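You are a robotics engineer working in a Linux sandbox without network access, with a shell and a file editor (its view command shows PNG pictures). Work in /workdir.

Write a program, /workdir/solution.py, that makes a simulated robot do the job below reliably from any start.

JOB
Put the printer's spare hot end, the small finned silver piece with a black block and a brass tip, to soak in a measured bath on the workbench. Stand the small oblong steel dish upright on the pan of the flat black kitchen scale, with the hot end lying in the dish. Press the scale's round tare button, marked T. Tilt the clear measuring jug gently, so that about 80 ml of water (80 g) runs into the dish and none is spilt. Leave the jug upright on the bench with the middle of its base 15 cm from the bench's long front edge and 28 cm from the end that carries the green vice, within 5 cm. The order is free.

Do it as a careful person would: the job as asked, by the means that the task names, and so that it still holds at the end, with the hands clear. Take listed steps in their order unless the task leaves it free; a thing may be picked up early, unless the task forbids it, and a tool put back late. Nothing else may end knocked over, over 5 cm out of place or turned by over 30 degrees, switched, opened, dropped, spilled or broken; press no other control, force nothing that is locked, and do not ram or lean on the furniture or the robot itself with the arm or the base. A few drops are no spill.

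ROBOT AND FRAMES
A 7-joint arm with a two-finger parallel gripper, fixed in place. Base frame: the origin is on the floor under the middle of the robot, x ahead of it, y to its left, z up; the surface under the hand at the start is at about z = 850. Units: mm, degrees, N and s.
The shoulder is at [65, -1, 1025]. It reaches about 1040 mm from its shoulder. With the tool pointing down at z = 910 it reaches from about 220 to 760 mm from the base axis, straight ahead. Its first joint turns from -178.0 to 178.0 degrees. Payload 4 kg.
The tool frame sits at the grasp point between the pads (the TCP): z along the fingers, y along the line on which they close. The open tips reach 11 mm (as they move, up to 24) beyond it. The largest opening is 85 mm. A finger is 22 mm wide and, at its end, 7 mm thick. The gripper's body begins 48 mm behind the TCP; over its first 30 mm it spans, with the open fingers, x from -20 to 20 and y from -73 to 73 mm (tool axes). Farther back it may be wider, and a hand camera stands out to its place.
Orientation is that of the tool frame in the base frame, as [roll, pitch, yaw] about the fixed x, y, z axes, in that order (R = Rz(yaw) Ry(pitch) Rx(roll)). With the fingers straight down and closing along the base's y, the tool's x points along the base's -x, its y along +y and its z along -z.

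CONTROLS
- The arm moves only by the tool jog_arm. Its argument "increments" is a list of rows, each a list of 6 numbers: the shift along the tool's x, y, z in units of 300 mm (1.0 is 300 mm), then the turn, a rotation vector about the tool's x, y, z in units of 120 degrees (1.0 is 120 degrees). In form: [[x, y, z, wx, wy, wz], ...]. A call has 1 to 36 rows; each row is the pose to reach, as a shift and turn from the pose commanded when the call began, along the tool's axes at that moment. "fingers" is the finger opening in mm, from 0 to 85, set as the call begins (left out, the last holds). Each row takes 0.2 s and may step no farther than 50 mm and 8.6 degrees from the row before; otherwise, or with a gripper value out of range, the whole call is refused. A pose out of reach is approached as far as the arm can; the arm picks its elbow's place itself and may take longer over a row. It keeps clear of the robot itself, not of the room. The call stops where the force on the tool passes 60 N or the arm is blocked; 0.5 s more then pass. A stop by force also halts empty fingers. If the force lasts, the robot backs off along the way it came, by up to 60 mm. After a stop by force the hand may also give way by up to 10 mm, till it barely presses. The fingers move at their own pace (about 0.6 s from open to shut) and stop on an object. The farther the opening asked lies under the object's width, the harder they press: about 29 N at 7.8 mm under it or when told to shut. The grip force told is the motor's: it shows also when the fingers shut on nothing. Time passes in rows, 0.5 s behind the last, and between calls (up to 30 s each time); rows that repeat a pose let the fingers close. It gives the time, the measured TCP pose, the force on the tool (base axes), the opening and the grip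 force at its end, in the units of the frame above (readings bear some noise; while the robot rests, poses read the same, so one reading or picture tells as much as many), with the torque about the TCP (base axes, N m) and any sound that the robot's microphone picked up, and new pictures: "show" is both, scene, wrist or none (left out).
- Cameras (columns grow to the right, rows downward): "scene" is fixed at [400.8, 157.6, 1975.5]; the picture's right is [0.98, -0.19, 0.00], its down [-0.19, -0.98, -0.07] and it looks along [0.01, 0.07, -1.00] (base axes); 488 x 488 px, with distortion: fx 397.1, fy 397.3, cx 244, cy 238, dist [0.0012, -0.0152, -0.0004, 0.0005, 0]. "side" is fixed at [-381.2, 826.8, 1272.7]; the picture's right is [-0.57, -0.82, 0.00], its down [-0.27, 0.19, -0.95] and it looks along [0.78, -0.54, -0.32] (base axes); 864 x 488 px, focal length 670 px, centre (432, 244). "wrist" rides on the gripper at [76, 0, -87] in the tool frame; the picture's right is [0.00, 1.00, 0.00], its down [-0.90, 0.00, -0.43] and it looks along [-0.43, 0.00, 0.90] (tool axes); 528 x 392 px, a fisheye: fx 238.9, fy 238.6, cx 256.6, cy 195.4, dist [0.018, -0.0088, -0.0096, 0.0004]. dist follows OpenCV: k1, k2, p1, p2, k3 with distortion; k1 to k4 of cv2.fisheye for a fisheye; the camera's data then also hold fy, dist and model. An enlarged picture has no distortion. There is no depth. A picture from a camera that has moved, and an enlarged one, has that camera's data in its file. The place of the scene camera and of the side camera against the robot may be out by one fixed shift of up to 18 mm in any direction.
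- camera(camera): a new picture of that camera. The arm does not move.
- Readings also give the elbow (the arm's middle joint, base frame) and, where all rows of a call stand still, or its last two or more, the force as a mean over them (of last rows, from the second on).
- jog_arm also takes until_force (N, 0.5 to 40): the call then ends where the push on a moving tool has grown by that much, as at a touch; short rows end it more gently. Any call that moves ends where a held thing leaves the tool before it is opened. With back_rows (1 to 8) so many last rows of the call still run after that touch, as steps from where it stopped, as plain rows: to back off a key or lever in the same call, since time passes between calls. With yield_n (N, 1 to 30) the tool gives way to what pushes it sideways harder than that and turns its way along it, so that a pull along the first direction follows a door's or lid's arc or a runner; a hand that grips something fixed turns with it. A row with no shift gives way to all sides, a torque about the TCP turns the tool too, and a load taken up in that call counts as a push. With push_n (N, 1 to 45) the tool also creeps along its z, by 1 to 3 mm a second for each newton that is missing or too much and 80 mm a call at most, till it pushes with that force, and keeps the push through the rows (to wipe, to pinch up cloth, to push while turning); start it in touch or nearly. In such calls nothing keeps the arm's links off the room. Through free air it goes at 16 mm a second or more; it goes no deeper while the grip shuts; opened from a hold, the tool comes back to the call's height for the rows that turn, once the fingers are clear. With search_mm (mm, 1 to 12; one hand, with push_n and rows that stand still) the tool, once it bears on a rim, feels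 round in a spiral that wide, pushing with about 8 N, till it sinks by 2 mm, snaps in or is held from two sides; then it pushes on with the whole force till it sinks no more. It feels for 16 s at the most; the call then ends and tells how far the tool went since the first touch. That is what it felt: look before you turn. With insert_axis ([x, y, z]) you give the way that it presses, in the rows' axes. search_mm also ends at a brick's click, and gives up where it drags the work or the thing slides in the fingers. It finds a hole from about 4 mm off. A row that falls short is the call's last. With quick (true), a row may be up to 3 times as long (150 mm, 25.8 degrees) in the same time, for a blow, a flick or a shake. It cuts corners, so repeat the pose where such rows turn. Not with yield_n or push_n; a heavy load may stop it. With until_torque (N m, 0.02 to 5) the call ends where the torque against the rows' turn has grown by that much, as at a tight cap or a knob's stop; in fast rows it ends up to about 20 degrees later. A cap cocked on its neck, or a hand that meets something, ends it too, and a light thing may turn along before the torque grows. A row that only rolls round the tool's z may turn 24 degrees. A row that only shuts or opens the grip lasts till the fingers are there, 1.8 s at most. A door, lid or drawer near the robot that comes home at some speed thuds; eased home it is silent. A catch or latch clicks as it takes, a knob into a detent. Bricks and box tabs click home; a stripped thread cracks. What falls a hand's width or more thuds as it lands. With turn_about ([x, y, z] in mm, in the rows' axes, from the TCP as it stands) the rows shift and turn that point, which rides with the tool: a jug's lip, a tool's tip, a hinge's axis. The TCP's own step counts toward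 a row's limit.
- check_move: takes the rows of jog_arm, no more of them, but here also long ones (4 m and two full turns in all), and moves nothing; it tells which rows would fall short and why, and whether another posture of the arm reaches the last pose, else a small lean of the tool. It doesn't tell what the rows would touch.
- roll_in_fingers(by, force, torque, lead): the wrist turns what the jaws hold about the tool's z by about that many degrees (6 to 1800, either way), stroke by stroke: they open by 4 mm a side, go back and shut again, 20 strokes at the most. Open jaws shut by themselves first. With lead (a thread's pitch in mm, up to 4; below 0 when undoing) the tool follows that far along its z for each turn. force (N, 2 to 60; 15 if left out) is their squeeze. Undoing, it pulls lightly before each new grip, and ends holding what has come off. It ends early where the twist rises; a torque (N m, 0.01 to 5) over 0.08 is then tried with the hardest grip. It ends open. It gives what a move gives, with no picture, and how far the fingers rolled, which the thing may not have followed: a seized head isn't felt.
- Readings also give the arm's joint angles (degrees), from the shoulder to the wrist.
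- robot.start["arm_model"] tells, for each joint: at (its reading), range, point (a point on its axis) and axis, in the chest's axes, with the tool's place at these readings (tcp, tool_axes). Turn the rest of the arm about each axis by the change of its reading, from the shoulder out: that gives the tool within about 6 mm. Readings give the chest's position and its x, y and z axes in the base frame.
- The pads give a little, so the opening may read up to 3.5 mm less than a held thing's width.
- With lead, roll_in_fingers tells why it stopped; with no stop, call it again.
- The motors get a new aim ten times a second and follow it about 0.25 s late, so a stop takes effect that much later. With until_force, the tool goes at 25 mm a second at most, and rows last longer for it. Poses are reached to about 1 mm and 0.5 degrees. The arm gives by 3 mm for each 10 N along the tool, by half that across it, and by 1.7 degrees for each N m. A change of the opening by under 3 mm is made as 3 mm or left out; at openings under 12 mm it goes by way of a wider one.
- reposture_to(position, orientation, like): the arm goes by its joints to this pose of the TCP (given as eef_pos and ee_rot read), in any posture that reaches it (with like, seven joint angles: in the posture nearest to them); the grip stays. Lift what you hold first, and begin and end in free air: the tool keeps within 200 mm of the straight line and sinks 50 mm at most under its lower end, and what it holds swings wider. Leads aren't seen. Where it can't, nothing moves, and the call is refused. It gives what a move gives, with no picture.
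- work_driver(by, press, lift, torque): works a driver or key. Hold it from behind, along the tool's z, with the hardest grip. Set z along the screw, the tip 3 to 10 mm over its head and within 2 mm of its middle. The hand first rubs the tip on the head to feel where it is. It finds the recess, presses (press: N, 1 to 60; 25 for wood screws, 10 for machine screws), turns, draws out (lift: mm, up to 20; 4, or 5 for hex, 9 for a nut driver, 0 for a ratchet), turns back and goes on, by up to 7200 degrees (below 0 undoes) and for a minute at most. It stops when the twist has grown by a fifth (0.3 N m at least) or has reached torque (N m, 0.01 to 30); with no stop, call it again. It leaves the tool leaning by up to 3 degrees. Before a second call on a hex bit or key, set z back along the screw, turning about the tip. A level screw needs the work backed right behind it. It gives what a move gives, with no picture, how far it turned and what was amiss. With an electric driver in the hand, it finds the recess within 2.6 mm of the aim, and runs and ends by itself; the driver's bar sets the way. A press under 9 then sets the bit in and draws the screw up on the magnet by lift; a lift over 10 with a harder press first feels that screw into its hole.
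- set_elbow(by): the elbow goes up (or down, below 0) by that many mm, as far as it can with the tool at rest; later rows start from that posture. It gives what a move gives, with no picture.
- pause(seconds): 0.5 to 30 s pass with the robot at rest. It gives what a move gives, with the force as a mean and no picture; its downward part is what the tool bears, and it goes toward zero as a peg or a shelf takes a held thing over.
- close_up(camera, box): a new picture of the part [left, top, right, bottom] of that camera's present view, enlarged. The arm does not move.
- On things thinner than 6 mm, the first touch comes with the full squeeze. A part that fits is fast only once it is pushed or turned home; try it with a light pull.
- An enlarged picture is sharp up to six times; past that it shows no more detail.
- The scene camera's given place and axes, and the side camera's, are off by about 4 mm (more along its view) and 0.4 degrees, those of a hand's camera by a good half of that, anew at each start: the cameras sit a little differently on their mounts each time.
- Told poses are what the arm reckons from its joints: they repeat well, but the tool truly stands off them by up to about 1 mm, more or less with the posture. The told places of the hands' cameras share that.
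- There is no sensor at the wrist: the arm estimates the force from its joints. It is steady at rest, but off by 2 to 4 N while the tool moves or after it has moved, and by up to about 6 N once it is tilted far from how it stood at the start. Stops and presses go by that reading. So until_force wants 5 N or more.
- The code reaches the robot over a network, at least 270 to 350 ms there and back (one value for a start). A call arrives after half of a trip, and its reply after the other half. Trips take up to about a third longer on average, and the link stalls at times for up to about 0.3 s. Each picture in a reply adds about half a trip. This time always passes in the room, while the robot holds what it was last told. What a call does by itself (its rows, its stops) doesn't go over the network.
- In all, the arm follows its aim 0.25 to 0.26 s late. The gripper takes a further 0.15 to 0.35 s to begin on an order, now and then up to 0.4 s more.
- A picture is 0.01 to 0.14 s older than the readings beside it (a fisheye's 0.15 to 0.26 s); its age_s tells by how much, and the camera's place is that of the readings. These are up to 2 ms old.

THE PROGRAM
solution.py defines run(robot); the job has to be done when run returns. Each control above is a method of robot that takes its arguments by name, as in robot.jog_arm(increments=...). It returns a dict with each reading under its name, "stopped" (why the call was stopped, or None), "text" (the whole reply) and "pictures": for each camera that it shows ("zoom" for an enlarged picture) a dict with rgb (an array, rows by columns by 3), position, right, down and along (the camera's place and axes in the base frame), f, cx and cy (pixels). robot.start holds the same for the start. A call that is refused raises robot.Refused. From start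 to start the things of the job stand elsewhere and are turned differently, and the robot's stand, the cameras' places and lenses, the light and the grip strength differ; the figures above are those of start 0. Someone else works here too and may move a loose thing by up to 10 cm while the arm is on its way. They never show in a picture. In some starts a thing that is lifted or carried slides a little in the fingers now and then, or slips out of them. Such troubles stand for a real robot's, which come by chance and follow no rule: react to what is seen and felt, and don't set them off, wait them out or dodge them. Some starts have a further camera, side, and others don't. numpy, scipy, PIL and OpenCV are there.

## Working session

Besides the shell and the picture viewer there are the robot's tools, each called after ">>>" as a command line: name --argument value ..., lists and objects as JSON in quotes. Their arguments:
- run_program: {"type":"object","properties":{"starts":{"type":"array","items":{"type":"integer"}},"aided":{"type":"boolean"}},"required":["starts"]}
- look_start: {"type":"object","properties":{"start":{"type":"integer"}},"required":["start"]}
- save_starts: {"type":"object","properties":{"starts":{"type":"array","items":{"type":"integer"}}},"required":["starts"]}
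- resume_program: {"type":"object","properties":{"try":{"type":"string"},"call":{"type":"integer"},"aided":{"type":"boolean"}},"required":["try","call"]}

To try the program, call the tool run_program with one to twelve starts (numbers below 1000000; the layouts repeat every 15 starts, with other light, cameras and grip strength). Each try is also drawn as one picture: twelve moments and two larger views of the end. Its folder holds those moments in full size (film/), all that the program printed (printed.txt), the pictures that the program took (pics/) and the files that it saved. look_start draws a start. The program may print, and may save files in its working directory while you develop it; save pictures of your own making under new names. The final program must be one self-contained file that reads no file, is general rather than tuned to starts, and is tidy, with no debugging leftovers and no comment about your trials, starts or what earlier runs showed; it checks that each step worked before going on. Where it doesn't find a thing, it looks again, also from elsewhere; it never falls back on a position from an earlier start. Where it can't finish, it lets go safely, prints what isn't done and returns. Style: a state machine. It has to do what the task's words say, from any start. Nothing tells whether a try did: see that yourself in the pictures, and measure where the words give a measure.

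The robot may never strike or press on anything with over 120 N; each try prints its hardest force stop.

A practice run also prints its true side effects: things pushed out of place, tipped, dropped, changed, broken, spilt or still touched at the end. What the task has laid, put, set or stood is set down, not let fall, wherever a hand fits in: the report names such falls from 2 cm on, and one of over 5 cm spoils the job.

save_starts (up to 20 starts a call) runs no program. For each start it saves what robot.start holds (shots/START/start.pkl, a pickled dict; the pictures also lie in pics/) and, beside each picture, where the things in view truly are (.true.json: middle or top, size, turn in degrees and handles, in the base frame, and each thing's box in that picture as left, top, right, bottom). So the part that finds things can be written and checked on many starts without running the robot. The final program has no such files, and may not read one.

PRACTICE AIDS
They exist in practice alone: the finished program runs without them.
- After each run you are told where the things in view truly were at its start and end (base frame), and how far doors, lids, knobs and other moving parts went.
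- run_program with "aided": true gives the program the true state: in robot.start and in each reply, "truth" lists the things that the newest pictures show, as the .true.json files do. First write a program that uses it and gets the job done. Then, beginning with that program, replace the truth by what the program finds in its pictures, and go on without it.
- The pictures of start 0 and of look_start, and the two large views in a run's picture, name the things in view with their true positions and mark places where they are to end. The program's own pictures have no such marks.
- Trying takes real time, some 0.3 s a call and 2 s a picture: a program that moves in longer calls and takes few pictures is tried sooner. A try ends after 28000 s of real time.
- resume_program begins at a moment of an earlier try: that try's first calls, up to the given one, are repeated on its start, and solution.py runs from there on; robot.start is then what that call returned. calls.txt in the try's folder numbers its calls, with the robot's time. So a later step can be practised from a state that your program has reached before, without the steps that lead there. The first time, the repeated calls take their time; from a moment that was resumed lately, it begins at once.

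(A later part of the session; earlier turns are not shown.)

```bash
cd /workdir/dev; cat p_job.py
```

```text
# -------------------------------------------------------------- the camera

PLACEMENT = ("position", "right", "down", "along")


def picture_in(reply):
    (pic,) = reply["pictures"].values()
    return dict(pic, **{key: np.array(pic[key], float) for key in PLACEMENT})


class Eye:
    """The wrist camera."""

    def __init__(self, robot, arm):
        self.robot, self.arm, self.tint = robot, arm, None
        self.lens = self.picture()
        self.mount = {key: (self.lens[key] - arm.p * (key == "position")) @ arm.R for key in PLACEMENT}

    def picture(self, place=None, radius=None):
        """The whole picture, or an enlarged one of what lies within 'radius' of a place."""
        if place is None:
            return picture_in(self.robot.camera(camera="wrist"))
        lens = dict(self.lens, **{key: self.arm.R @ self.mount[key] + self.arm.p * (key == "position")
                                  for key in PLACEMENT})
        size = np.array(lens["rgb"].shape[1::-1])
        half = int(np.clip(lens["f"] * radius / np.linalg.norm(place - lens["position"]), 33, size[1] / 2 - 1))
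        corner = np.clip(project(lens, place) - half, 0, size - 2 * half - 1).astype(int)
        return picture_in(self.robot.close_up(camera="wrist", box=np.r_[corner, corner + 2 * half].tolist()))

    def shot(self, place=None, radius=None):
        pic = self.picture(place, radius)
        return pic, hand_mask(pic, self.arm.p, self.arm.R, self.arm.gap)

    def view(self, place=None, radius=None):
        pic, seen = self.shot(place, radius)
        return View(pic, self.tint, seen)


# --------------------------------------------------------------- the grips

# Balls that enclose the hand, in the tool frame: x, y, z, radius.
HAND = np.array([[0, 35, -25, 18], [0, -35, -25, 18], [0, 50, -60, 22], [0, -50, -60, 22], [0, 0, -100, 42],
                 [0, 0, -150, 45], [81, 0, -100, 26], [55, 20, -150, 28], [55, -20, -150, 28], [-35, 0, -100, 25]])

# name: the opening for the approach, and the least and the greatest gap of a good hold
FINGERS = {"dish": (22, 1, 7), "hot end": (38, 17, 27), "jug": (30, 3, 13)}

# name: where the fingertips may go (x, y) and how far the hand may roll; the dish is pinched by a long wall
PINCHES = {"dish": list(product((0, 30, -30), (29, -29), [0])),
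           "hot end": list(product([-16], [0], (0, 6, -6, 11, -11)))}


def pinches(name):
    """Grips in a thing's frame: how awkward each is, the tool's pose to take it and that to put it down."""
    for (x, y, roll), facing, lean in product(PINCHES[name], (X, -X), (0, 12, -12, 22, -22)):
        tips = np.array([x, y, 9 + 0.1 * abs(lean)])
        both = [tool_axes(-UP, facing) @ turn(X, angle) @ turn(Y, lean) for angle in (roll, 0)]
        yield abs(x) / 5 + abs(roll) / 3 + abs(lean) / 3.5, *((tips - TIP * R[:, 2], R) for R in both)


def under_fingers(p, R, opening, margin):
    """Points under the open fingertips, and up to 'margin' round them."""
    xs, ys = np.linspace(-11 - margin / 2, 11 + margin / 2, 5), opening / 2 + np.linspace(2, 7 + margin, 3)
    return p + np.array(list(product(xs, np.r_[ys, -ys], [TIP]))) @ R.T


def room_by_jug(p, R, jug):
    balls = p + HAND[:, :3] @ R.T
    beside = np.minimum(off_axis(balls, jug) - 60, off_axis(balls, jug, -62, 88) - 14)
    above = balls[:, 2] - jug[0][2] - 145
    return (np.hypot(np.maximum(beside, 0), np.maximum(above, 0)) - HAND[:, 3]).min()


def reachable(p, R, headroom):
    return spare_reach(p + headroom * UP, R) > 0 and abs(wrist_twist(p, R)) < 150


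# ----------------------------------------------------------------- the job

GRAMS, ENOUGH, TOO_MUCH = 80, 76, 90
FIRST_PART = 66         # the display can lag by some grams, so the water is left to settle before the rest follows
FROM_VICE_END, FROM_FRONT = 280, 150
LANE = 170              # things are carried this far from the front edge, in front of the clutter
HOVER, LIFT = 55, 44

# In the scale's frame (x to the right of its display, y away from it) and in the dish's.
DISH_SPOT = (np.array([0, 28, 18]), np.eye(3))
DISPLAY = (np.array([0, -86, 18]), np.eye(3))
TARE_BUTTON = np.array([55.5, -86, 21])
HOT_END_SPOT = (np.array([-15, 0, 4]), turn(UP, 180))

# name: the radius and the height of a close look, and the least scores from high above and from near by
LOOKS = {"scale": (170, 18, 0.62, None), "dish": (100, 28, 0.62, 0.53),
         "hot end": (70, 15, 0.68, 0.62), "jug": (125, 110, 0.48, None)}

# Rounds of lookouts: the camera's distance from the shoulder, and its bearings from straight into the bench.
ROUNDS = [(540, (50, 17, -17, -50)), (430, (66, 33, 0, -33, -66)), (580, (62, 35, 0, -35, -62))]

STEPS = {"dish": "the dish is not standing on the pan", "hot end": "the hot end is not lying in the dish",
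         "tare": "the scale is not tared", "water": "the dish does not hold about %d g of water" % GRAMS,
         "jug": "the jug is not standing at its place"}


class Job:
    """A state machine: each state is a method that returns the next state, or raises Trouble."""

    def __init__(self, robot):
        self.robot, self.arm = robot, Arm(robot)
        self.eye = Eye(robot, self.arm)
        self.visits, self.done = Counter(), dict.fromkeys(STEPS, False)
        self.inward = self.front = self.jug_place = None
        self.rounds, self.wide_shots, self.lookouts = 0, [], []
        self.poses, self.sights = {}, {}        # where each thing was last known to be, and the view of it
        self.tried = []                         # tool poses at which a grip has failed
        self.held = self.grip = None            # the thing in the hand, and the tool's pose in its frame
        self.rim = self.rim_shift = self.rim_gap = self.tilt = None
        self.laid = self.pressed = self.poured = False

    def run(self):
        state = self.survey
        while state:
            self.visits[state] += 1
            if self.visits[state] > {self.inspect: 30, self.recover: 14}.get(state, 8):
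                state = self.give_up
            try:
                state = state()
            except (Trouble, self.robot.Refused) as trouble:
                print("%s: %s" % (state.__name__.replace("_", " "), trouble))
                state = self.report if state == self.give_up else self.recover

    # ------------------------------------------------------------ states

    def survey(self):
        """Finds the bench and the jug's place on it."""
        if self.inward is None:
            if self.visits[self.survey] > 1:
                swing = turn(UP, -40 * np.sign(bearing(self.arm.p) + 10))
                self.arm.move(SHOULDER + swing @ (self.arm.p - SHOULDER), swing @ self.arm.R)
            pic = picture_in(self.robot.camera(camera="scene"))
            self.inward, self.front = front_edge([View(pic, wood_tint(pic["rgb"]))])
        self.look_out()
        views = [View(pic, self.eye.tint, seen) for pic, seen in self.wide_shots]
        corner, along = vice_corner(views, self.inward, self.front)
        self.jug_place = corner - FROM_VICE_END * along + FROM_FRONT * self.inward
        return self.inspect

    def inspect(self):
        """Looks at how things stand, and chooses the first step that is still open."""
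        if "jug" not in self.poses:
            self.find("jug")
        scale = self.find("scale")
        if self.poured:
            grams = self.weigh()
            self.done["water"] = ENOUGH - 2 <= grams <= TOO_MUCH
            if grams >= ENOUGH - 2:
                return self.check_jug
        dish = self.poses["dish"] = facing_like(self.find("dish"), scale)
        self.done["dish"] = close_to(compose(scale, DISH_SPOT), dish, 15, 17, 10)
        if self.poured:
            return self.fetch_jug
        hot_end = self.find("hot end", dish[0] if self.laid else None)
        self.done["hot end"] = self.laid = close_to(dish, hot_end, 31, 20)
        if not self.done["dish"]:
            return self.fetch_dish
        if not self.done["hot end"]:
            return self.fetch_hot_end
        self.done["tare"] = self.pressed and self.weigh() <= 1
        return self.fetch_jug if self.done["tare"] else self.tare

    def fetch_dish(self):
        spot = compose(self.poses["scale"], DISH_SPOT)
        return self.set_dish if self.pick("dish", [spot, (spot[0], spot[1] @ turn(UP, 180))]) else self.fetch_jug

    def set_dish(self):
        self.carry(raised(self.target, 36))
        self.lower(self.target, 14)
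        self.release(FINGERS["dish"][0])
        return self.inspect

    def fetch_hot_end(self):
        return self.lay_hot_end if self.pick("hot end", [compose(self.poses["dish"], HOT_END_SPOT)]) else self.fetch_jug

    def lay_hot_end(self):
        """Lowers the hot end into the dish, and lets go only if the dish is still under it."""
        self.carry(raised(compose(self.poses["dish"], HOT_END_SPOT), LIFT))
        if self.has_moved("dish", 70):
            return self.lay_hot_end
        spot = compose(self.poses["dish"], HOT_END_SPOT)
        self.carry(raised(spot, LIFT))
        self.lower(spot, 14)
        if self.has_moved("dish", 70):
            return self.lay_hot_end
        self.release(self.arm.gap + 5)
        self.laid = True
        return self.inspect

    def tare(self):
        scale = self.poses["scale"]
        touch = point_of(scale, TARE_BUTTON) + TIP * UP
        self.arm.travel(touch + 14 * UP, tool_axes(-UP, scale[1][:, 1]), opening=0)
        self.arm.feel(touch - 9 * UP, 7, 2)
        self.pressed = True
        self.arm.move(self.arm.p + 40 * UP)
        return self.inspect

    def fetch_jug(self):
        """Takes the jug by its rim: to pour, or else just to move it to its place."""
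        p, R = compose(self.find("jug"), rim_grip(*RIM_GRIP))
        if not reachable(p, R, 0):
            raise Trouble("the jug is out of reach")
        self.arm.travel(within_reach(p + 60 * UP, R), R, FINGERS["jug"][0])
        self.pinch("jug", p)
        self.rim, self.grip = RIM_GRIP, rim_grip(*RIM_GRIP)
        shifts = grid((7, 7, 7), (1, 1, 1))
        scores = figure_scores(self.see_figures(), [held_jug(self.hand(), self.rim, shift) for shift in shifts])
        if scores.max() < 0.2:
            self.open_and_rise(FINGERS["jug"][0])
            raise Trouble("the jug does not sit between the fingers as it should")
        self.rim_shift = shifts[(scores - 0.001 * np.linalg.norm(shifts, axis=1)).argmax()]
        self.held, self.done["jug"] = "jug", False
        self.arm.move(within_reach(p + LIFT * UP, R, 5), step=8)
        ready = self.done["tare"] and self.done["hot end"] and not self.done["water"]
        return self.bring_jug if ready else self.set_jug

    def bring_jug(self):
        """Holds the jug over the dish, tilted less than it takes to pour, and checks both."""
        dish = self.poses["dish"]
        self.check_hold()
        self.carry(pouring_pose(dish, 0, 0))
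        self.tilt = 0
        for tilt in (12, 22):
            self.tip_to(tilt)
            self.check_hold()
            self.arm.move(*self.pouring_hand(tilt), step=10, spin=2)
        score, place, yaw = match(self.eye.view(), "dish front", dish[0], 45, bearing(dish[1][:, 0]), 24)[0]
        if score < 0.58 or not close_to(dish, (place, turn(UP, yaw)), 16, 12, 12):
            raise Trouble("I do not see the dish under the jug's lip")
        return self.pour

    def pour(self):
        """Tilts on in small steps, slower as the display nears the weight, and back just before it is reached."""
        first = grams = self.steady_reading()
        if grams >= ENOUGH:
            return self.set_jug
        aim = FIRST_PART if grams < FIRST_PART - 15 else GRAMS
        time, flow, unread = self.arm.reply["time"], 0, 0
        while grams + 2 * flow < aim - 1 and unread < 2:
            step = np.clip((aim + 7 - grams - 4 * flow) / 44, -1, 1 if grams < first + 2 else 0.45)
            if self.tilt > 85 or spare_reach(*self.pouring_hand(self.tilt + step)) < 0:
                break
            self.tip_to(self.tilt + (0 if unread else step))
            if abs(self.arm.gap - self.rim_gap) > 0.6:
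                self.follow_slide()
            reading, passed = self.read(), self.arm.reply["time"] - time
            unread = unread + 1 if reading is None or not -3 <= reading - grams <= 40 * passed else 0
            if unread:
                reading = grams + flow * passed
            flow, grams, time = max(reading - grams, 0) / passed, reading, time + passed
            self.poured = self.poured or grams > 1
        self.tip_back(9.5)
        if self.steady_reading() >= ENOUGH:
            return self.set_jug
        if grams + 2 * flow < aim - 1:
            raise Trouble("I cannot read the display" if unread else "I cannot tilt the jug any further")
        self.tip_to(self.tilt + 7)
        return self.pour

    def set_jug(self):
        self.straighten_jug()
        place = (self.jug_place, upright(self.held_pose())[1])
        self.carry(raised(place, 30))
        self.lower(place, 26)
        self.release(FINGERS["jug"][0])
        return self.inspect

    def check_jug(self):
        self.done["jug"] = np.linalg.norm(self.find("jug")[0] - self.jug_place) < 25
        return self.report if self.done["jug"] else self.fetch_jug

    def recover(self):
        """Puts down what is still held, so that the job can be taken up again with a free hand."""
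        self.notice_loss()
        if self.held == "jug":
            return self.set_jug
        if self.held:
            self.put_aside()
        self.arm.rise()
        return self.survey if self.jug_place is None else self.inspect

    def give_up(self):
        self.notice_loss()
        if self.held:
            self.put_aside()
        self.arm.rise()
        return self.report

    def report(self):
        open_steps = [text for step, text in STEPS.items() if not self.done[step]]
        print("Not done: %s." % "; ".join(open_steps) if open_steps else "The job is done.")

    # ----------------------------------------------------------- finding

    def in_front(self, place, depth):
        """The place, drawn forward if it lies more than 'depth' behind the bench's front edge."""
        return place - self.inward * max(0, place @ self.inward - self.front - depth)

    def look_out(self):
        """Pictures the whole bench from a round of high places."""
        distance, bearings = ROUNDS[self.rounds % len(ROUNDS)]
        outs = [turn(UP, angle) @ self.inward for angle in bearings]
        if (outs[-1] - outs[0]) @ (self.arm.p - SHOULDER) > 0:
            outs.reverse()
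        shots = []
        for out in outs:
            camera = at_height(SHOULDER + distance * out, BENCH_Z + 410)
            target = at_height(camera - 57 * out, BENCH_Z)
            p, R = view_pose(self.in_front(camera, 370), target, out)
            if not self.wide_shots:
                self.arm.unfold(p, R)
            self.arm.travel(p, R, opening=0)
            self.wide_shots.append(self.eye.shot())
            shots.append(self.eye.shot(target + 85 * out, 255))
        self.eye.tint = wood_tint(np.vstack([pic["rgb"] for pic, _ in self.wide_shots]))
        self.lookouts = [View(pic, self.eye.tint, seen) for pic, seen in shots]
        self.rounds += 1

    def guesses(self, name):
        """The likeliest places for a thing, by the last round of lookouts; the best one twice."""
        fits = [fit for view in self.lookouts
                for fit in match(view, name + ", far", at_height(view.pic["position"], BENCH_Z), 330, count=3)]
        places = []
        for _, place, _ in sorted(fits, key=lambda fit: -fit[0]):
            on_bench = 0 < place @ self.inward - self.front < 560 and np.linalg.norm(place - SHOULDER) < 920
            if on_bench and all(np.linalg.norm(place - other) > 50 for other in places):
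                places.append(place)
        return places[:1] + places[:3]

    def find(self, name, expected=None):
        """A thing's pose: it is sought where it should be, and then all over the bench."""
        if expected is None and name in self.poses:
            expected = self.poses[name][0]
        places = self.guesses(name) if expected is None else [expected] * 3
        for search in range(3):
            if search:
                self.look_out()
                places = self.guesses(name)
            if any(self.look_for(name, place, attempt) for attempt, place in enumerate(places)):
                return self.poses[name]
        raise Trouble("I do not find the " + name)

    def look_down_at(self, place, radius, attempt):
        """Takes the camera high over a place, to another side at each attempt."""
        out = unit(flat(place - SHOULDER))
        side = turn(UP, (0, 75, -75, 30)[attempt % 4]) @ out
        camera = self.in_front(at_height(place - (100 if attempt else 60) * side, BENCH_Z + 400), 370)
        self.arm.travel(*view_pose(camera, place - 0.7 * radius * out, out), opening=0)

    def look_for(self, name, place, attempt):
        """Looks closely at a place, then at the likeliest spots round it."""
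        radius, height, least, _ = LOOKS[name]
        self.look_down_at(place, radius, attempt)
        wide = None
        for shape in (None, name + ", far", name):
            spot = self.resting(name, place)
            if shape:
                wide = wide or self.eye.view(spot + height * UP, radius + 110)
                spot = self.resting(name, match(wide, shape, spot, 120)[0][1])
            if self.recognise(name, self.eye.view(spot + height * UP, radius), spot, 40, least):
                return True
        return False

    def resting(self, name, place):
        """The place, at the height of what a thing would rest on there."""
        z = BENCH_Z
        if name in ("dish", "hot end") and close_to(self.poses["scale"], (place, np.eye(3)), 85, 110):
            z += DISH_SPOT[0][2]
        if name == "hot end" and close_to(self.poses["dish"], (place, np.eye(3)), 55, 28):
            z += HOT_END_SPOT[0][2]
        return at_height(place, z)

    def recognise(self, name, view, place, reach, least):
        """Notes a thing's pose if the view shows it near this place; less will do where it stood before."""
        score, place, yaw = locate(view, name, place, reach)
        pose, before = (self.resting(name, place), turn(UP, yaw)), self.poses.get(name)
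        if name == "dish":
            pose = facing_like(pose, before or pose)
        if score < least - (0.1 if before and close_to(before, pose, 7, 7, 5) else 0):
            return False
        self.poses[name], self.sights[name] = pose, view
        return True

    def has_moved(self, name, reach):
        """Looks at a thing from near by, and tells whether it has left its last known pose."""
        before = self.poses[name]
        if not self.recognise(name, self.eye.view(), before[0], reach, LOOKS[name][3]):
            raise Trouble("the %s is not where I last saw it" % name)
        return not close_to(before, self.poses[name], 10, 10, 8)

    def read(self):
        display = compose(self.poses["scale"], DISPLAY)
        return read_display(self.eye.picture(display[0], 52), display)

    def steady_reading(self):
        last = self.read()
        for _ in range(4):
            self.arm.note(self.robot.pause(seconds=1))
            reading = self.read()
            if None not in (last, reading) and abs(reading - last) <= 1:
                return reading
            last = reading
        raise Trouble("I cannot read the display")

    def weigh(self):
        """Reads the display from above, from one side after another in case of glare."""
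        for attempt in range(4):
            self.look_down_at(point_of(self.poses["scale"], DISPLAY[0]), 60, attempt)
            reading = self.read()
            if reading is not None and self.read() in (reading - 1, reading, reading + 1):
                return reading
        raise Trouble("I cannot read the display")

    # ---------------------------------------------------------- handling

    def hand(self):
        return self.arm.p, self.arm.R

    def held_pose(self):
        return compose(self.hand(), inverse(self.grip))

    def choose_grip(self, name, targets):
        """The best way to take a thing to one of the target poses: (room by the jug, take, give, target)."""
        ways = []
        for (cost, take, give), target in product(pinches(name), targets):
            (p, R), there = compose(self.poses[name], take), compose(target, give)
            if not (reachable(p, R, HOVER) and reachable(*there, LIFT)):
                continue
            room, opening = room_by_jug(p, R, self.poses["jug"]), FINGERS[name][0]
            cost += abs(wrist_twist(p, R)) / 30 + abs(wrist_twist(*there)) / 40 - min(room, 10) + 30 * (room < 0)
            cost -= 80 * self.sights[name].sample("wood", under_fingers(p, R, opening, 14)[None] + 8 * UP).mean()
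            if name == "dish":
                beside = off_axis(under_fingers(p, R, opening, 0), self.poses["hot end"], -25, 25).min()
                cost += 3 * max(0, 15 - beside)
            cost += sum(20 * np.exp(-np.linalg.norm(p - q) / 25 - np.linalg.norm(turn_vector(R.T @ S)) / 30)
                        for q, S in self.tried)
            ways.append((cost, room, take, give, target))
        if not ways:
            raise Trouble("the %s is out of reach" % name)
        return min(ways, key=lambda way: way[0])[1:]

    def pick(self, name, targets):
        """Grips and lifts the dish or the hot end; False if the jug has to be moved out of the way first."""
        for _ in range(3):
            room, take, give, self.target = self.choose_grip(name, targets)
            if room < 0 and np.linalg.norm(self.poses["jug"][0] - self.jug_place) > 50:
                return False
            p, R = compose(self.poses[name], take)
            self.tried.append((p, R))
            self.arm.travel(p + HOVER * UP, R, FINGERS[name][0])
            if not self.has_moved(name, 110):
                break
            self.tried.pop()
        else:
            raise Trouble("the %s does not stay where it is" % name)
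        pose = self.poses[name]
        p, R = compose(pose, take)
        self.arm.move(p + 38 * UP, R, step=15, spin=3)
        self.pinch(name, p)
        score, place, yaw = locate(self.eye.view(), name, pose[0], 36, bearing(pose[1][:, 0]), 12)
        if score < 0.47 or not close_to(pose, (place, turn(UP, yaw)), 12, 10):
            self.open_and_rise(FINGERS[name][0])
            raise Trouble("the %s does not sit between the fingers as it should" % name)
        self.tried.pop()
        self.held, self.grip = name, give
        self.arm.move(p + LIFT * UP, step=15)
        return True

    def pinch(self, name, p):
        """Feels its way down to the grasp point, shuts the fingers and checks their gap."""
        opening, least, most = FINGERS[name]
        if self.arm.feel(p, step=5):
            self.arm.move(within_reach(p + 60 * UP, self.arm.R), step=15)
            raise Trouble("the fingers met something on their way down to the " + name)
        self.arm.fingers(0)
        if not least <= self.arm.gap <= most:
            gap = self.arm.gap
            self.open_and_rise(opening)
            raise Trouble("the fingers shut to %.0f mm, which is not the %s" % (gap, name))

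    def carry(self, goal):
        """Takes what is held to a pose: low, and by way of the lane unless the pose is near."""
        if self.held == "jug":
            self.track_jug()
        (start, axes), (end, end_axes) = upright(self.held_pose()), goal
        clear = max(start[2], self.resting(self.held, start)[2] + LIFT)
        legs = [(at_height(start, max(clear, end[2])), axes)]
        if np.linalg.norm(flat(end - start)) > 160:
            leave, enter = (at_height(self.in_front(place, LANE), BENCH_Z + LIFT) for place in (start, end))
            legs = [(at_height(start, clear), axes), (at_height((start + leave) / 2, clear), axes), (leave, axes),
                    (enter, end_axes), (at_height((enter + end) / 2, max(enter[2], end[2])), end_axes)]
        for pose in legs + [goal]:
            if self.shift(pose) > 30 and self.held == "jug":
                self.track_jug()
        self.shift(goal)

    def shift(self, pose):
        """Takes what is held straight to a pose, and tells how far that was."""
        p, R = compose(pose, self.grip)
        way = np.linalg.norm(p - self.arm.p) + np.linalg.norm(turn_vector(self.arm.R.T @ R))
        if way > 3:
            self.arm.move(p, R, step=min(way / 3 + 5, 25 if self.held == "jug" else 45), berth=250)
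        return way

    def lower(self, pose, early):
        """Lowers what is held until it rests, which it has to do no more than 'early' above the pose."""
        p, _ = compose(pose, self.grip)
        touched = self.arm.feel(p - 12 * UP, 6)
        if self.arm.gap < 0.8:
            raise Trouble("the %s has left the fingers" % self.held)
        if not touched or self.arm.p[2] > p[2] + early:
            miss = self.arm.p[2] - p[2]
            self.arm.move(self.arm.p + 25 * UP, step=15)
            raise Trouble("the %s does not come to rest where it should (%+.0f mm)" % (self.held, miss))

    def open_and_rise(self, opening):
        self.arm.fingers(opening)
        self.arm.move(self.arm.p + 24 * UP, step=10)
        self.arm.move(within_reach(self.arm.p + 32 * UP, self.arm.R, 5), step=20)

    def release(self, opening):
        self.poses[self.held] = self.held_pose()
        self.held = None
        self.open_and_rise(opening)

    def notice_loss(self):
        """If the fingers have lost what they held, it is sought under the hand."""
        if self.held and self.arm.gap < 0.8:
            self.poses[self.held] = self.held_pose()
            self.held = self.tilt = None

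    def put_aside(self):
        """Sets what is held down on the lane."""
        self.straighten_jug()
        place, axes = upright(self.held_pose())
        self.carry((at_height(self.in_front(place, LANE), BENCH_Z + LIFT), axes))
        self.arm.feel(self.arm.p - (LIFT + 15) * UP, 6)
        self.release(FINGERS[self.held][0])

    # ----------------------------------------------------------- pouring

    def see_figures(self):
        return self.eye.view(point_of(self.held_pose(), FIGURES.reshape(-1, 3).mean(axis=0)), 70)

    def track_jug(self):
        """Measures by its graduation how the jug now sits between the fingers."""
        view, rim = self.see_figures(), self.rim - [0, 0, 9]        # it can only slide out, not in
        for spans, steps in (((12, 16, 12), (3, 2, 2)), ((3, 2, 2), (1, 0.5, 0.5))):
            rims = rim + grid(spans, steps)
            scores = figure_scores(view, [held_jug(self.hand(), trial, self.rim_shift) for trial in rims])
            rim = rims[(scores - 0.003 * np.linalg.norm(rims - self.rim, axis=1)).argmax()]
        if scores.max() > 0.2:
            self.rim, self.grip = rim, rim_grip(*rim)
        self.rim_gap = self.arm.gap

    def check_hold(self):
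        self.track_jug()
        if self.rim[2] < 10 or abs(self.rim[1] - RIM_GRIP[1]) > 15:
            raise Trouble("the jug has slid too far in the fingers")

    def pouring_hand(self, tilt):
        """The tool's pose for a tilt; as far as the arm reaches, it swings to keep the display in view."""
        for swing in np.linspace(np.interp(tilt, [30, 52], [0, 18]), 0, 37):
            hand = compose(pouring_pose(self.poses["dish"], tilt, swing), self.grip)
            if spare_reach(*hand) > 12:
                break
        return hand

    def tip_through(self, tilts):
        start, self.tilt = self.pouring_hand(self.tilt), tilts[-1]
        if not self.arm.follow([self.pouring_hand(tilt) for tilt in tilts], start):
            self.tilt = np.degrees(np.arccos(self.held_pose()[1][2, 2].clip(-1, 1)))
            raise Trouble("the jug did not tilt as it should (%s)" % (self.arm.stopped or "out of reach"))

    def tip_to(self, tilt):
        self.tip_through(self.tilt + (tilt - self.tilt) * eased(abs(tilt - self.tilt) / 1.5 + 1))

    def straighten_jug(self):
        if self.tilt is not None:
            self.tip_to(0)
            self.tilt = None

    def tip_back(self, by):
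        """Cuts the stream off."""
        self.tip_through(self.tilt - by * np.array([0.16, 0.42, 0.68, 0.85, 0.95, 1]))

    def follow_slide(self):
        """Brings the lip back over the dish after a slide, with the jug a little less tilted than it is now."""
        self.track_jug()
        self.tilt = min(self.tilt, np.degrees(np.arcsin(self.held_pose()[1][2, 0]))) - 1.5
        self.arm.move(*self.pouring_hand(self.tilt), step=5, spin=2)


def run(robot):
    Job(robot).run()
```

```bash
cd /workdir/dev; cat p_see.py p_jug.py
```

```text
# ---------------------------------------------------------------- pictures

def ramp(x, zero, one):
    return np.clip((x - zero) / (one - zero), 0, 1)


def tint_of(rgb):
    """Red and blue against green, which does not change with the exposure."""
    rgb = cv2.GaussianBlur(rgb.astype(np.float32), (0, 0), 0.8) + 8
    return np.log(rgb[..., ::2] / rgb[..., 1:2])


def wood_tint(rgb):
    """The commonest warm tint among a picture's brighter pixels."""
    tint = tint_of(rgb)[rgb[..., 1] > np.percentile(rgb[..., 1], 45)]
    counts, reds, blues = np.histogram2d(*tint.T, bins=60, range=[[-0.3, 0.9], [-1.0, 0.2]])
    counts *= ramp(reds[:-1, None] - blues[None, :-1], -0.1, 0.3)
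    i, j = np.unravel_index(ndimage.gaussian_filter(counts, 2).argmax(), counts.shape)
    return np.median(tint[np.hypot(*(tint - [reds[i] + 0.01, blues[j] + 0.01]).T) < 0.07], axis=0)


def hand_mask(pic, p, R, gap):
    """1 where a wrist picture shows the room, 0 where it shows the hand or nothing."""
    mask = np.ones(pic["rgb"].shape[:2], np.uint8)
    if pic.get("model") == "fisheye":
        rows, cols = np.indices(mask.shape)
        mask[np.hypot(cols - pic["cx"], rows - pic["cy"]) > 1.06 * pic["f"]] = 0
    g = gap / 2
    parts = [[(12, g, 23), (12, g + 10, 23), (12, g, -15), (12, g + 10, -15)],
             [(14, g + 3, 8), (14, g + 15, 8), (14, g + 2, -45), (14, g + 19, -45)],
             [(18, g + 3, -30), (18, g + 28, -24), (18, 68, -68), (18, 68, -95), (18, 0, -95)],
             [(30, 0, -56), (30, 45, -56), (30, 45, -85), (30, 0, -85)]]
    share = np.linspace(0, 1, 5)[:, None, None, None]
    for part in parts:
        for side in (1, -1):
            corners = np.array([(x * s, y * side, z) for x, y, z in part for s in (1, -1)])
            points = (corners[:, None] * share + corners * (1 - share)).reshape(-1, 3)
            pixels = np.clip(project(pic, p + points @ R.T), -3000, 3000)
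            cv2.fillConvexPoly(mask, cv2.convexHull(pixels.astype(np.int32)), 0)
    return mask


class View:
    """A picture, and for each pixel how much it looks like wood, steel, ink and so on."""

    def __init__(self, pic, tint, seen=None):
        self.pic = pic
        rgb = pic["rgb"].astype(np.float32)
        seen = np.ones(rgb.shape[:2], np.float32) if seen is None else seen.astype(np.float32)
        shade = rgb.mean(axis=2)
        light = shade / np.percentile(shade[seen > 0] if seen.any() else shade, 80).clip(1)
        colour = tint_of(rgb) - np.float32(tint) + np.float32([0.11, -0.2])     # zero is grey
        warmth, stray = colour @ np.float32([0.48, -0.88]), colour @ np.float32([0.88, 0.48])
        plain = ramp(np.abs(stray), 0.12, 0.06)
        grey = plain * ramp(warmth, 0.2, 0.12) * ramp(warmth, -0.2, -0.1)
        self.layers = {
            "seen": seen,
            "shade": np.log(light + 0.15),
            "wood": plain * ramp(warmth, 0.12, 0.19) * ramp(warmth, 0.6, 0.45) * ramp(light, 0.35, 0.5),
            "grey": grey,
            "not grey": 1 - grey,
            "murky": plain * ramp(warmth, 0.23, 0.18) * ramp(warmth, 0.02, 0.08) * ramp(light, 0.35, 0.5),
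            "dark": ramp(light, 0.55, 0.35),
            "light": ramp(light, 0.4, 0.8),
            "red": ramp(stray, -0.03, 0.3),
            "green": ramp(-stray, 0.2, 0.3),
        }

    def sample(self, name, points):
        """A layer at a grid of base-frame points."""
        return cv2.remap(self.layers[name], project(self.pic, points).astype(np.float32), None, cv2.INTER_LINEAR)

    def maps(self, centre, half, step, names, contrast=1):
        """Layers laid onto a level square, 'step' mm to the cell; edges as twice their angle."""
        fine = int(np.ceil(step * np.clip(self.pic["f"] / (self.pic["position"][2] - centre[2]), 0.5, 2.5)))
        size = 2 * half + 1
        xs = ((np.arange(size * fine) + 0.5) / fine - size / 2) * step
        grid = centre + xs[:, None, None] * np.eye(3)[0] + xs[None, :, None] * np.eye(3)[1]
        pixels = project(self.pic, grid).astype(np.float32)
        out = {name: cv2.remap(self.layers[name], pixels, None, cv2.INTER_LINEAR)
               for name in {"seen", "shade", *names} if name in self.layers}
        seen, shade = cv2.erode(out.pop("seen"), np.ones((5, 5))), cv2.GaussianBlur(out.pop("shade"), (0, 0), 0.7)
        if "edge" in names:
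            gx, gy = np.gradient(shade)
            power = gx * gx + gy * gy + contrast ** 2
            out["cos"], out["sin"] = (gx * gx - gy * gy) / power, 2 * gx * gy / power
        if "crest" in names:
            relief = (shade - cv2.GaussianBlur(shade, (0, 0), 2 * fine / step)) / contrast
            out["crest"], out["groove"] = ramp(relief, 0.3, 1.3), ramp(-relief, 0.3, 1.3)
        out = {name: layer * seen for name, layer in out.items()}
        out["hidden"] = 1 - seen
        return {name: cv2.resize(cv2.GaussianBlur(layer, (0, 0), 0.5 * fine + 0.3), (size, size),
                                 interpolation=cv2.INTER_AREA) for name, layer in out.items()}


# ------------------------------------------------------------------ shapes
# A shape is a list of marks: (layer, weight, height, points). Points are x, y and, on an
# edge, the direction across it.

def outline(points):
    points = np.asarray(points, float)
    along = np.roll(points, -1, axis=0) - np.roll(points, 1, axis=0)
    return np.column_stack([points, np.arctan2(-along[:, 0], along[:, 1])])


def oblong(length, width, radius, count=48):
    """The outline of a rectangle with round corners."""
    angles = np.radians(np.arange(0.5, 360))
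    rays = np.column_stack([np.cos(angles), np.sin(angles)])
    dense = np.sign(rays) * [length / 2 - radius, width / 2 - radius] + radius * rays
    dense = np.vstack([dense, dense[:1]])
    way = np.r_[0, np.cumsum(np.linalg.norm(np.diff(dense, axis=0), axis=1))]
    at = np.linspace(0, way[-1], 8 * count, endpoint=False)
    return outline(np.column_stack([np.interp(at, way, dense[:, k]) for k in (0, 1)]))[::8]


def circle(radius, count=36):
    return oblong(2 * radius, 2 * radius, radius, count)


def patch(xs, ys, across=0):
    return np.array([(x, y, np.radians(across)) for x in xs for y in ys], float)


def jug_rim(angles):
    """Points of the jug's rim, at angles from its handle."""
    every = np.arange(360)
    radii = 59 + 13 * np.exp(-((every - 180) / 17) ** 2)
    return outline(radii[:, None] * np.column_stack([np.cos(np.radians(every)), np.sin(np.radians(every))]))[list(angles)]


def sides(weight, z, points, layer="edge"):
    """An oblong's outline as four marks, so that each side has to be there."""
    side = np.round(points[:, 2] / (np.pi / 2)) % 4
    return [(layer, weight / 4, z, points[side == k]) for k in range(4)]


DISH_FLOOR = patch(range(-45, 46, 15), (-20, 0, 20))
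DISH_RIM = oblong(113, 58, 8)
PAN = patch(range(-70, 71, 35), range(-60, 91, 30))
FINS = patch(range(-28, -4, 3), (-7, 0, 7))
GROOVES = patch(range(-29, -8, 4), (-7, -2, 2, 7))
BLOCK = patch((10, 15, 20), (-4, 0, 4))
WATER = np.vstack([circle(46, 14), circle(25, 7)])
HOT_END = [("grey", 1, 21, FINS), ("light", 0.5, 21, FINS), ("dark", 1, 17, BLOCK), ("grey", 0.5, 17, BLOCK)]
BRASS = [("not grey", 0.5, 13, patch((5, 28, 30), (-1, 1)))]
STRIPES = [("groove", 1.5, 21, GROOVES), ("crest", 1.5, 21, GROOVES + [2, 0, 0]), ("edge", 1, 21, GROOVES + [1, 0, 0])]
SCALE = sides(2, 17, oblong(168, 218, 20)) + [
    ("dark", 0.5, 17, PAN), ("grey", 1, 17, PAN), ("light", 0.3, 17, patch(range(-26, 27, 13), (-94, -78))),
    ("not grey", 1, 17, oblong(195, 245, 30, 24))]
DISH = sides(3, 28, DISH_RIM) + [("grey", 2, 28, DISH_FLOOR), ("light", 0.2, 28, DISH_FLOOR)]
DISH_CORNER = np.array([point for point in oblong(113, 58, 8, 240) if point[0] > 49 and point[1] < -21])
DISH_FRONT = [("crest", 1, 28, patch(range(first, first + 26, 5), [-29])) for first in (-42, -10, 22)] + [
    ("crest", 1, 28, DISH_CORNER), ("edge", 1, 28, DISH_CORNER), ("dark", 1, 28, patch(range(-45, 60, 10), (-34, -42)))]
JUG = [("edge", 2, 144, jug_rim(range(-140, 141, 7))), ("edge", 0.5, 144, jug_rim(range(155, 180, 3))),
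       ("edge", 0.5, 144, jug_rim(range(181, 206, 3))), ("edge", 0.5, 133, patch(range(64, 89, 6), (-11.4, 11.4), 90))]

# name: marks, the least contrast of an edge, and the search's steps in mm and in degrees
SHAPES = {
    "scale, far": (SCALE, 0.04, 5, 6),
    "scale": (SCALE, 0.04, 4, 4),
    "scale, close": (SCALE + sides(1, 17, oblong(61, 25, 1, 28) + [0, -86, 0]), 0.04, 1.2, 1),
    "dish, far": (DISH + [("not grey", 1.5, 14, oblong(140, 85, 20, 24))], 0.05, 3, 6),
    "dish": (DISH + sides(1.5, 28, DISH_RIM, "crest"), 0.05, 2, 4),
    "dish, close": (DISH + sides(3, 28, DISH_RIM, "crest"), 0.05, 1, 1),
    "dish front": (DISH_FRONT, 0.08, 1.2, 2),
    "hot end, far": (HOT_END + [("edge", 0.3, 21, FINS)] + sides(3, 11, oblong(80, 44, 12, 28) - [3, 0, 0], "wood"),
                     0.06, 2, 12),
    "hot end": (HOT_END + BRASS + [("edge", 1.5, 21, part) for part in np.split(FINS, 3)], 0.08, 2, 10),
    "hot end, close": (HOT_END + BRASS + STRIPES, 0.08, 0.7, 2),
    "jug, far": ([("edge", 1, 75, circle(54)), ("murky", 2, 75, WATER), ("not grey", 1, 75, circle(70, 24))], 0.015, 4, 360),
    "jug": (JUG, 0.01, 2, 3),
    "jug, close": (JUG, 0.01, 0.8, 1),
}


def match(view, shape, centre, reach, yaw=0, swing=180, count=1):
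    """The best places for a shape that stands within 'reach' of 'centre': (score, place, yaw)."""
    marks, contrast, step, spin = SHAPES[shape]
    n, yaws = int(reach / step), yaw + np.arange(-swing, swing + 0.1, spin)
    margin = int(max(np.hypot(*points[:, :2].T).max() for *_, points in marks) / step) + 2
    maps = {z: view.maps(centre + z * UP, n + margin, step, {m[0] for m in marks if m[2] == z}, contrast)
            for z in {m[2] for m in marks}}
    scores = np.zeros((len(yaws), 2 * n + 1, 2 * n + 1), np.float32)
    for score, yaw in zip(scores, yaws):
        for layer, weight, z, points in marks:
            total, hidden = np.zeros_like(score), np.zeros_like(score)
            cells = margin + np.round(points[:, :2] @ turn(UP, yaw)[:2, :2].T / step).astype(int)
            for (i, j), angle in zip(cells, 2 * (points[:, 2] + np.radians(yaw))):
                parts = {"cos": np.cos(angle), "sin": np.sin(angle)} if layer == "edge" else {layer: 1}
                for part, share in parts.items():
                    total += float(share) * maps[z][part][i:i + 2 * n + 1, j:j + 2 * n + 1]
                hidden += maps[z]["hidden"][i:i + 2 * n + 1, j:j + 2 * n + 1]
            score += weight * np.log(np.maximum(total + 0.12 * hidden, 0) / (len(points) - 0.6 * hidden) + 0.05)
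    best, found = np.exp(scores.max(axis=0) / sum(m[1] for m in marks)), []
    for _ in range(count):
        i, j = np.unravel_index(best.argmax(), best.shape)
        found.append((float(best[i, j]), centre + step * np.array([i - n, j - n, 0]), yaws[scores[:, i, j].argmax()]))
        rows, cols = np.indices(best.shape)
        best[np.hypot(rows - i, cols - j) * step < 30] = 0
    return found


def locate(view, shape, centre, reach, yaw=0, swing=180):
    """A rough search, and close ones round its best places that allow for the camera's height: (score, place, yaw)."""
    _, _, step, spin = SHAPES[shape]
    fits = [match(view, shape + ", close", place + rise * UP, 3 * step, heading, 1.5 * spin)[0]
            for _, place, heading in match(view, shape, centre, reach, yaw, swing, count=3) for rise in (-4, 0, 4)]
    score, place, yaw = max(fits, key=lambda fit: fit[0])
    return score, at_height(place, centre[2]), yaw


# ----------------------------------------------------------------- the jug
# Its frame: origin under the middle of the base, x towards the handle, z up.

LIP = np.array([-74.0, 0.0, 143.0])
RIM_GRIP = np.array([115.0, 32.0, 22.0])     # angle from the handle, lean along the wall, depth


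def rim_grip(angle, lean, depth):
    """The tool's pose, in the jug's frame, with the wall between its pads."""
    out = turn(UP, -angle)[:, 0]
    along = np.cross(UP, out)
    axes = tool_axes(-UP - 0.08 * out, along) @ turn([0, 1, 0], -lean) @ by_vector([-1.9, 0.5, -2.6])
    return out * (56 - 0.06 * depth) + (145 - depth) * UP, axes


def wall_points(angles, heights):
    return np.array([turn(UP, a)[:, 0] * (51 + h / 19) + h * UP for a in angles for h in heights])


# Points on the four red figures of the graduation, and on the clear wall above and below each.
FIGURES = np.array([[wall_points(np.linspace(first, last, 7), height + np.array(rows)) for rows in ((-1.5, 1.5), (-6, 6))]
                    for height, first, last in ((119, -85, -67), (92, -91, -78), (63, -91, -78), (33.5, -91, -78))])


def figure_scores(view, poses):
    """How clearly the graduation shows where each of these poses of the jug would put it."""
    origins, axes = (np.array(part) for part in zip(*poses))
    red = view.sample("red", origins[:, None] + FIGURES.reshape(-1, 3) @ axes.transpose(0, 2, 1))
    on, off = red.reshape(-1, *FIGURES.shape[:3]).mean(axis=3).transpose(2, 0, 1)
    return np.exp(np.log(np.maximum(on - off, 0) + 0.02).mean(axis=1))


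def held_jug(hand, rim, shift=0):
    """The jug's pose when the hand has this grip on its rim, shifted along the tool's axes."""
    return compose((hand[0] + hand[1] @ (np.zeros(3) + shift), hand[1]), inverse(rim_grip(*rim)))


def grid(spans, steps):
    return np.array(list(product(*(np.arange(-span, span + step / 2, step) for span, step in zip(spans, steps)))))


def pouring_pose(dish, tilt, swing):
    """The tilted jug with its lip low over the dish and its handle swung towards the display's side."""
    axes = turn(UP, -swing) @ turn(Y, -tilt)
    height = 12 + (axes @ (LIP + 52 * X))[2] + np.interp(tilt, [14, 35, 65, 90], [42, 0, 0, 45])
    return compose(dish, ([4, 0, height] - axes @ LIP, axes))
```

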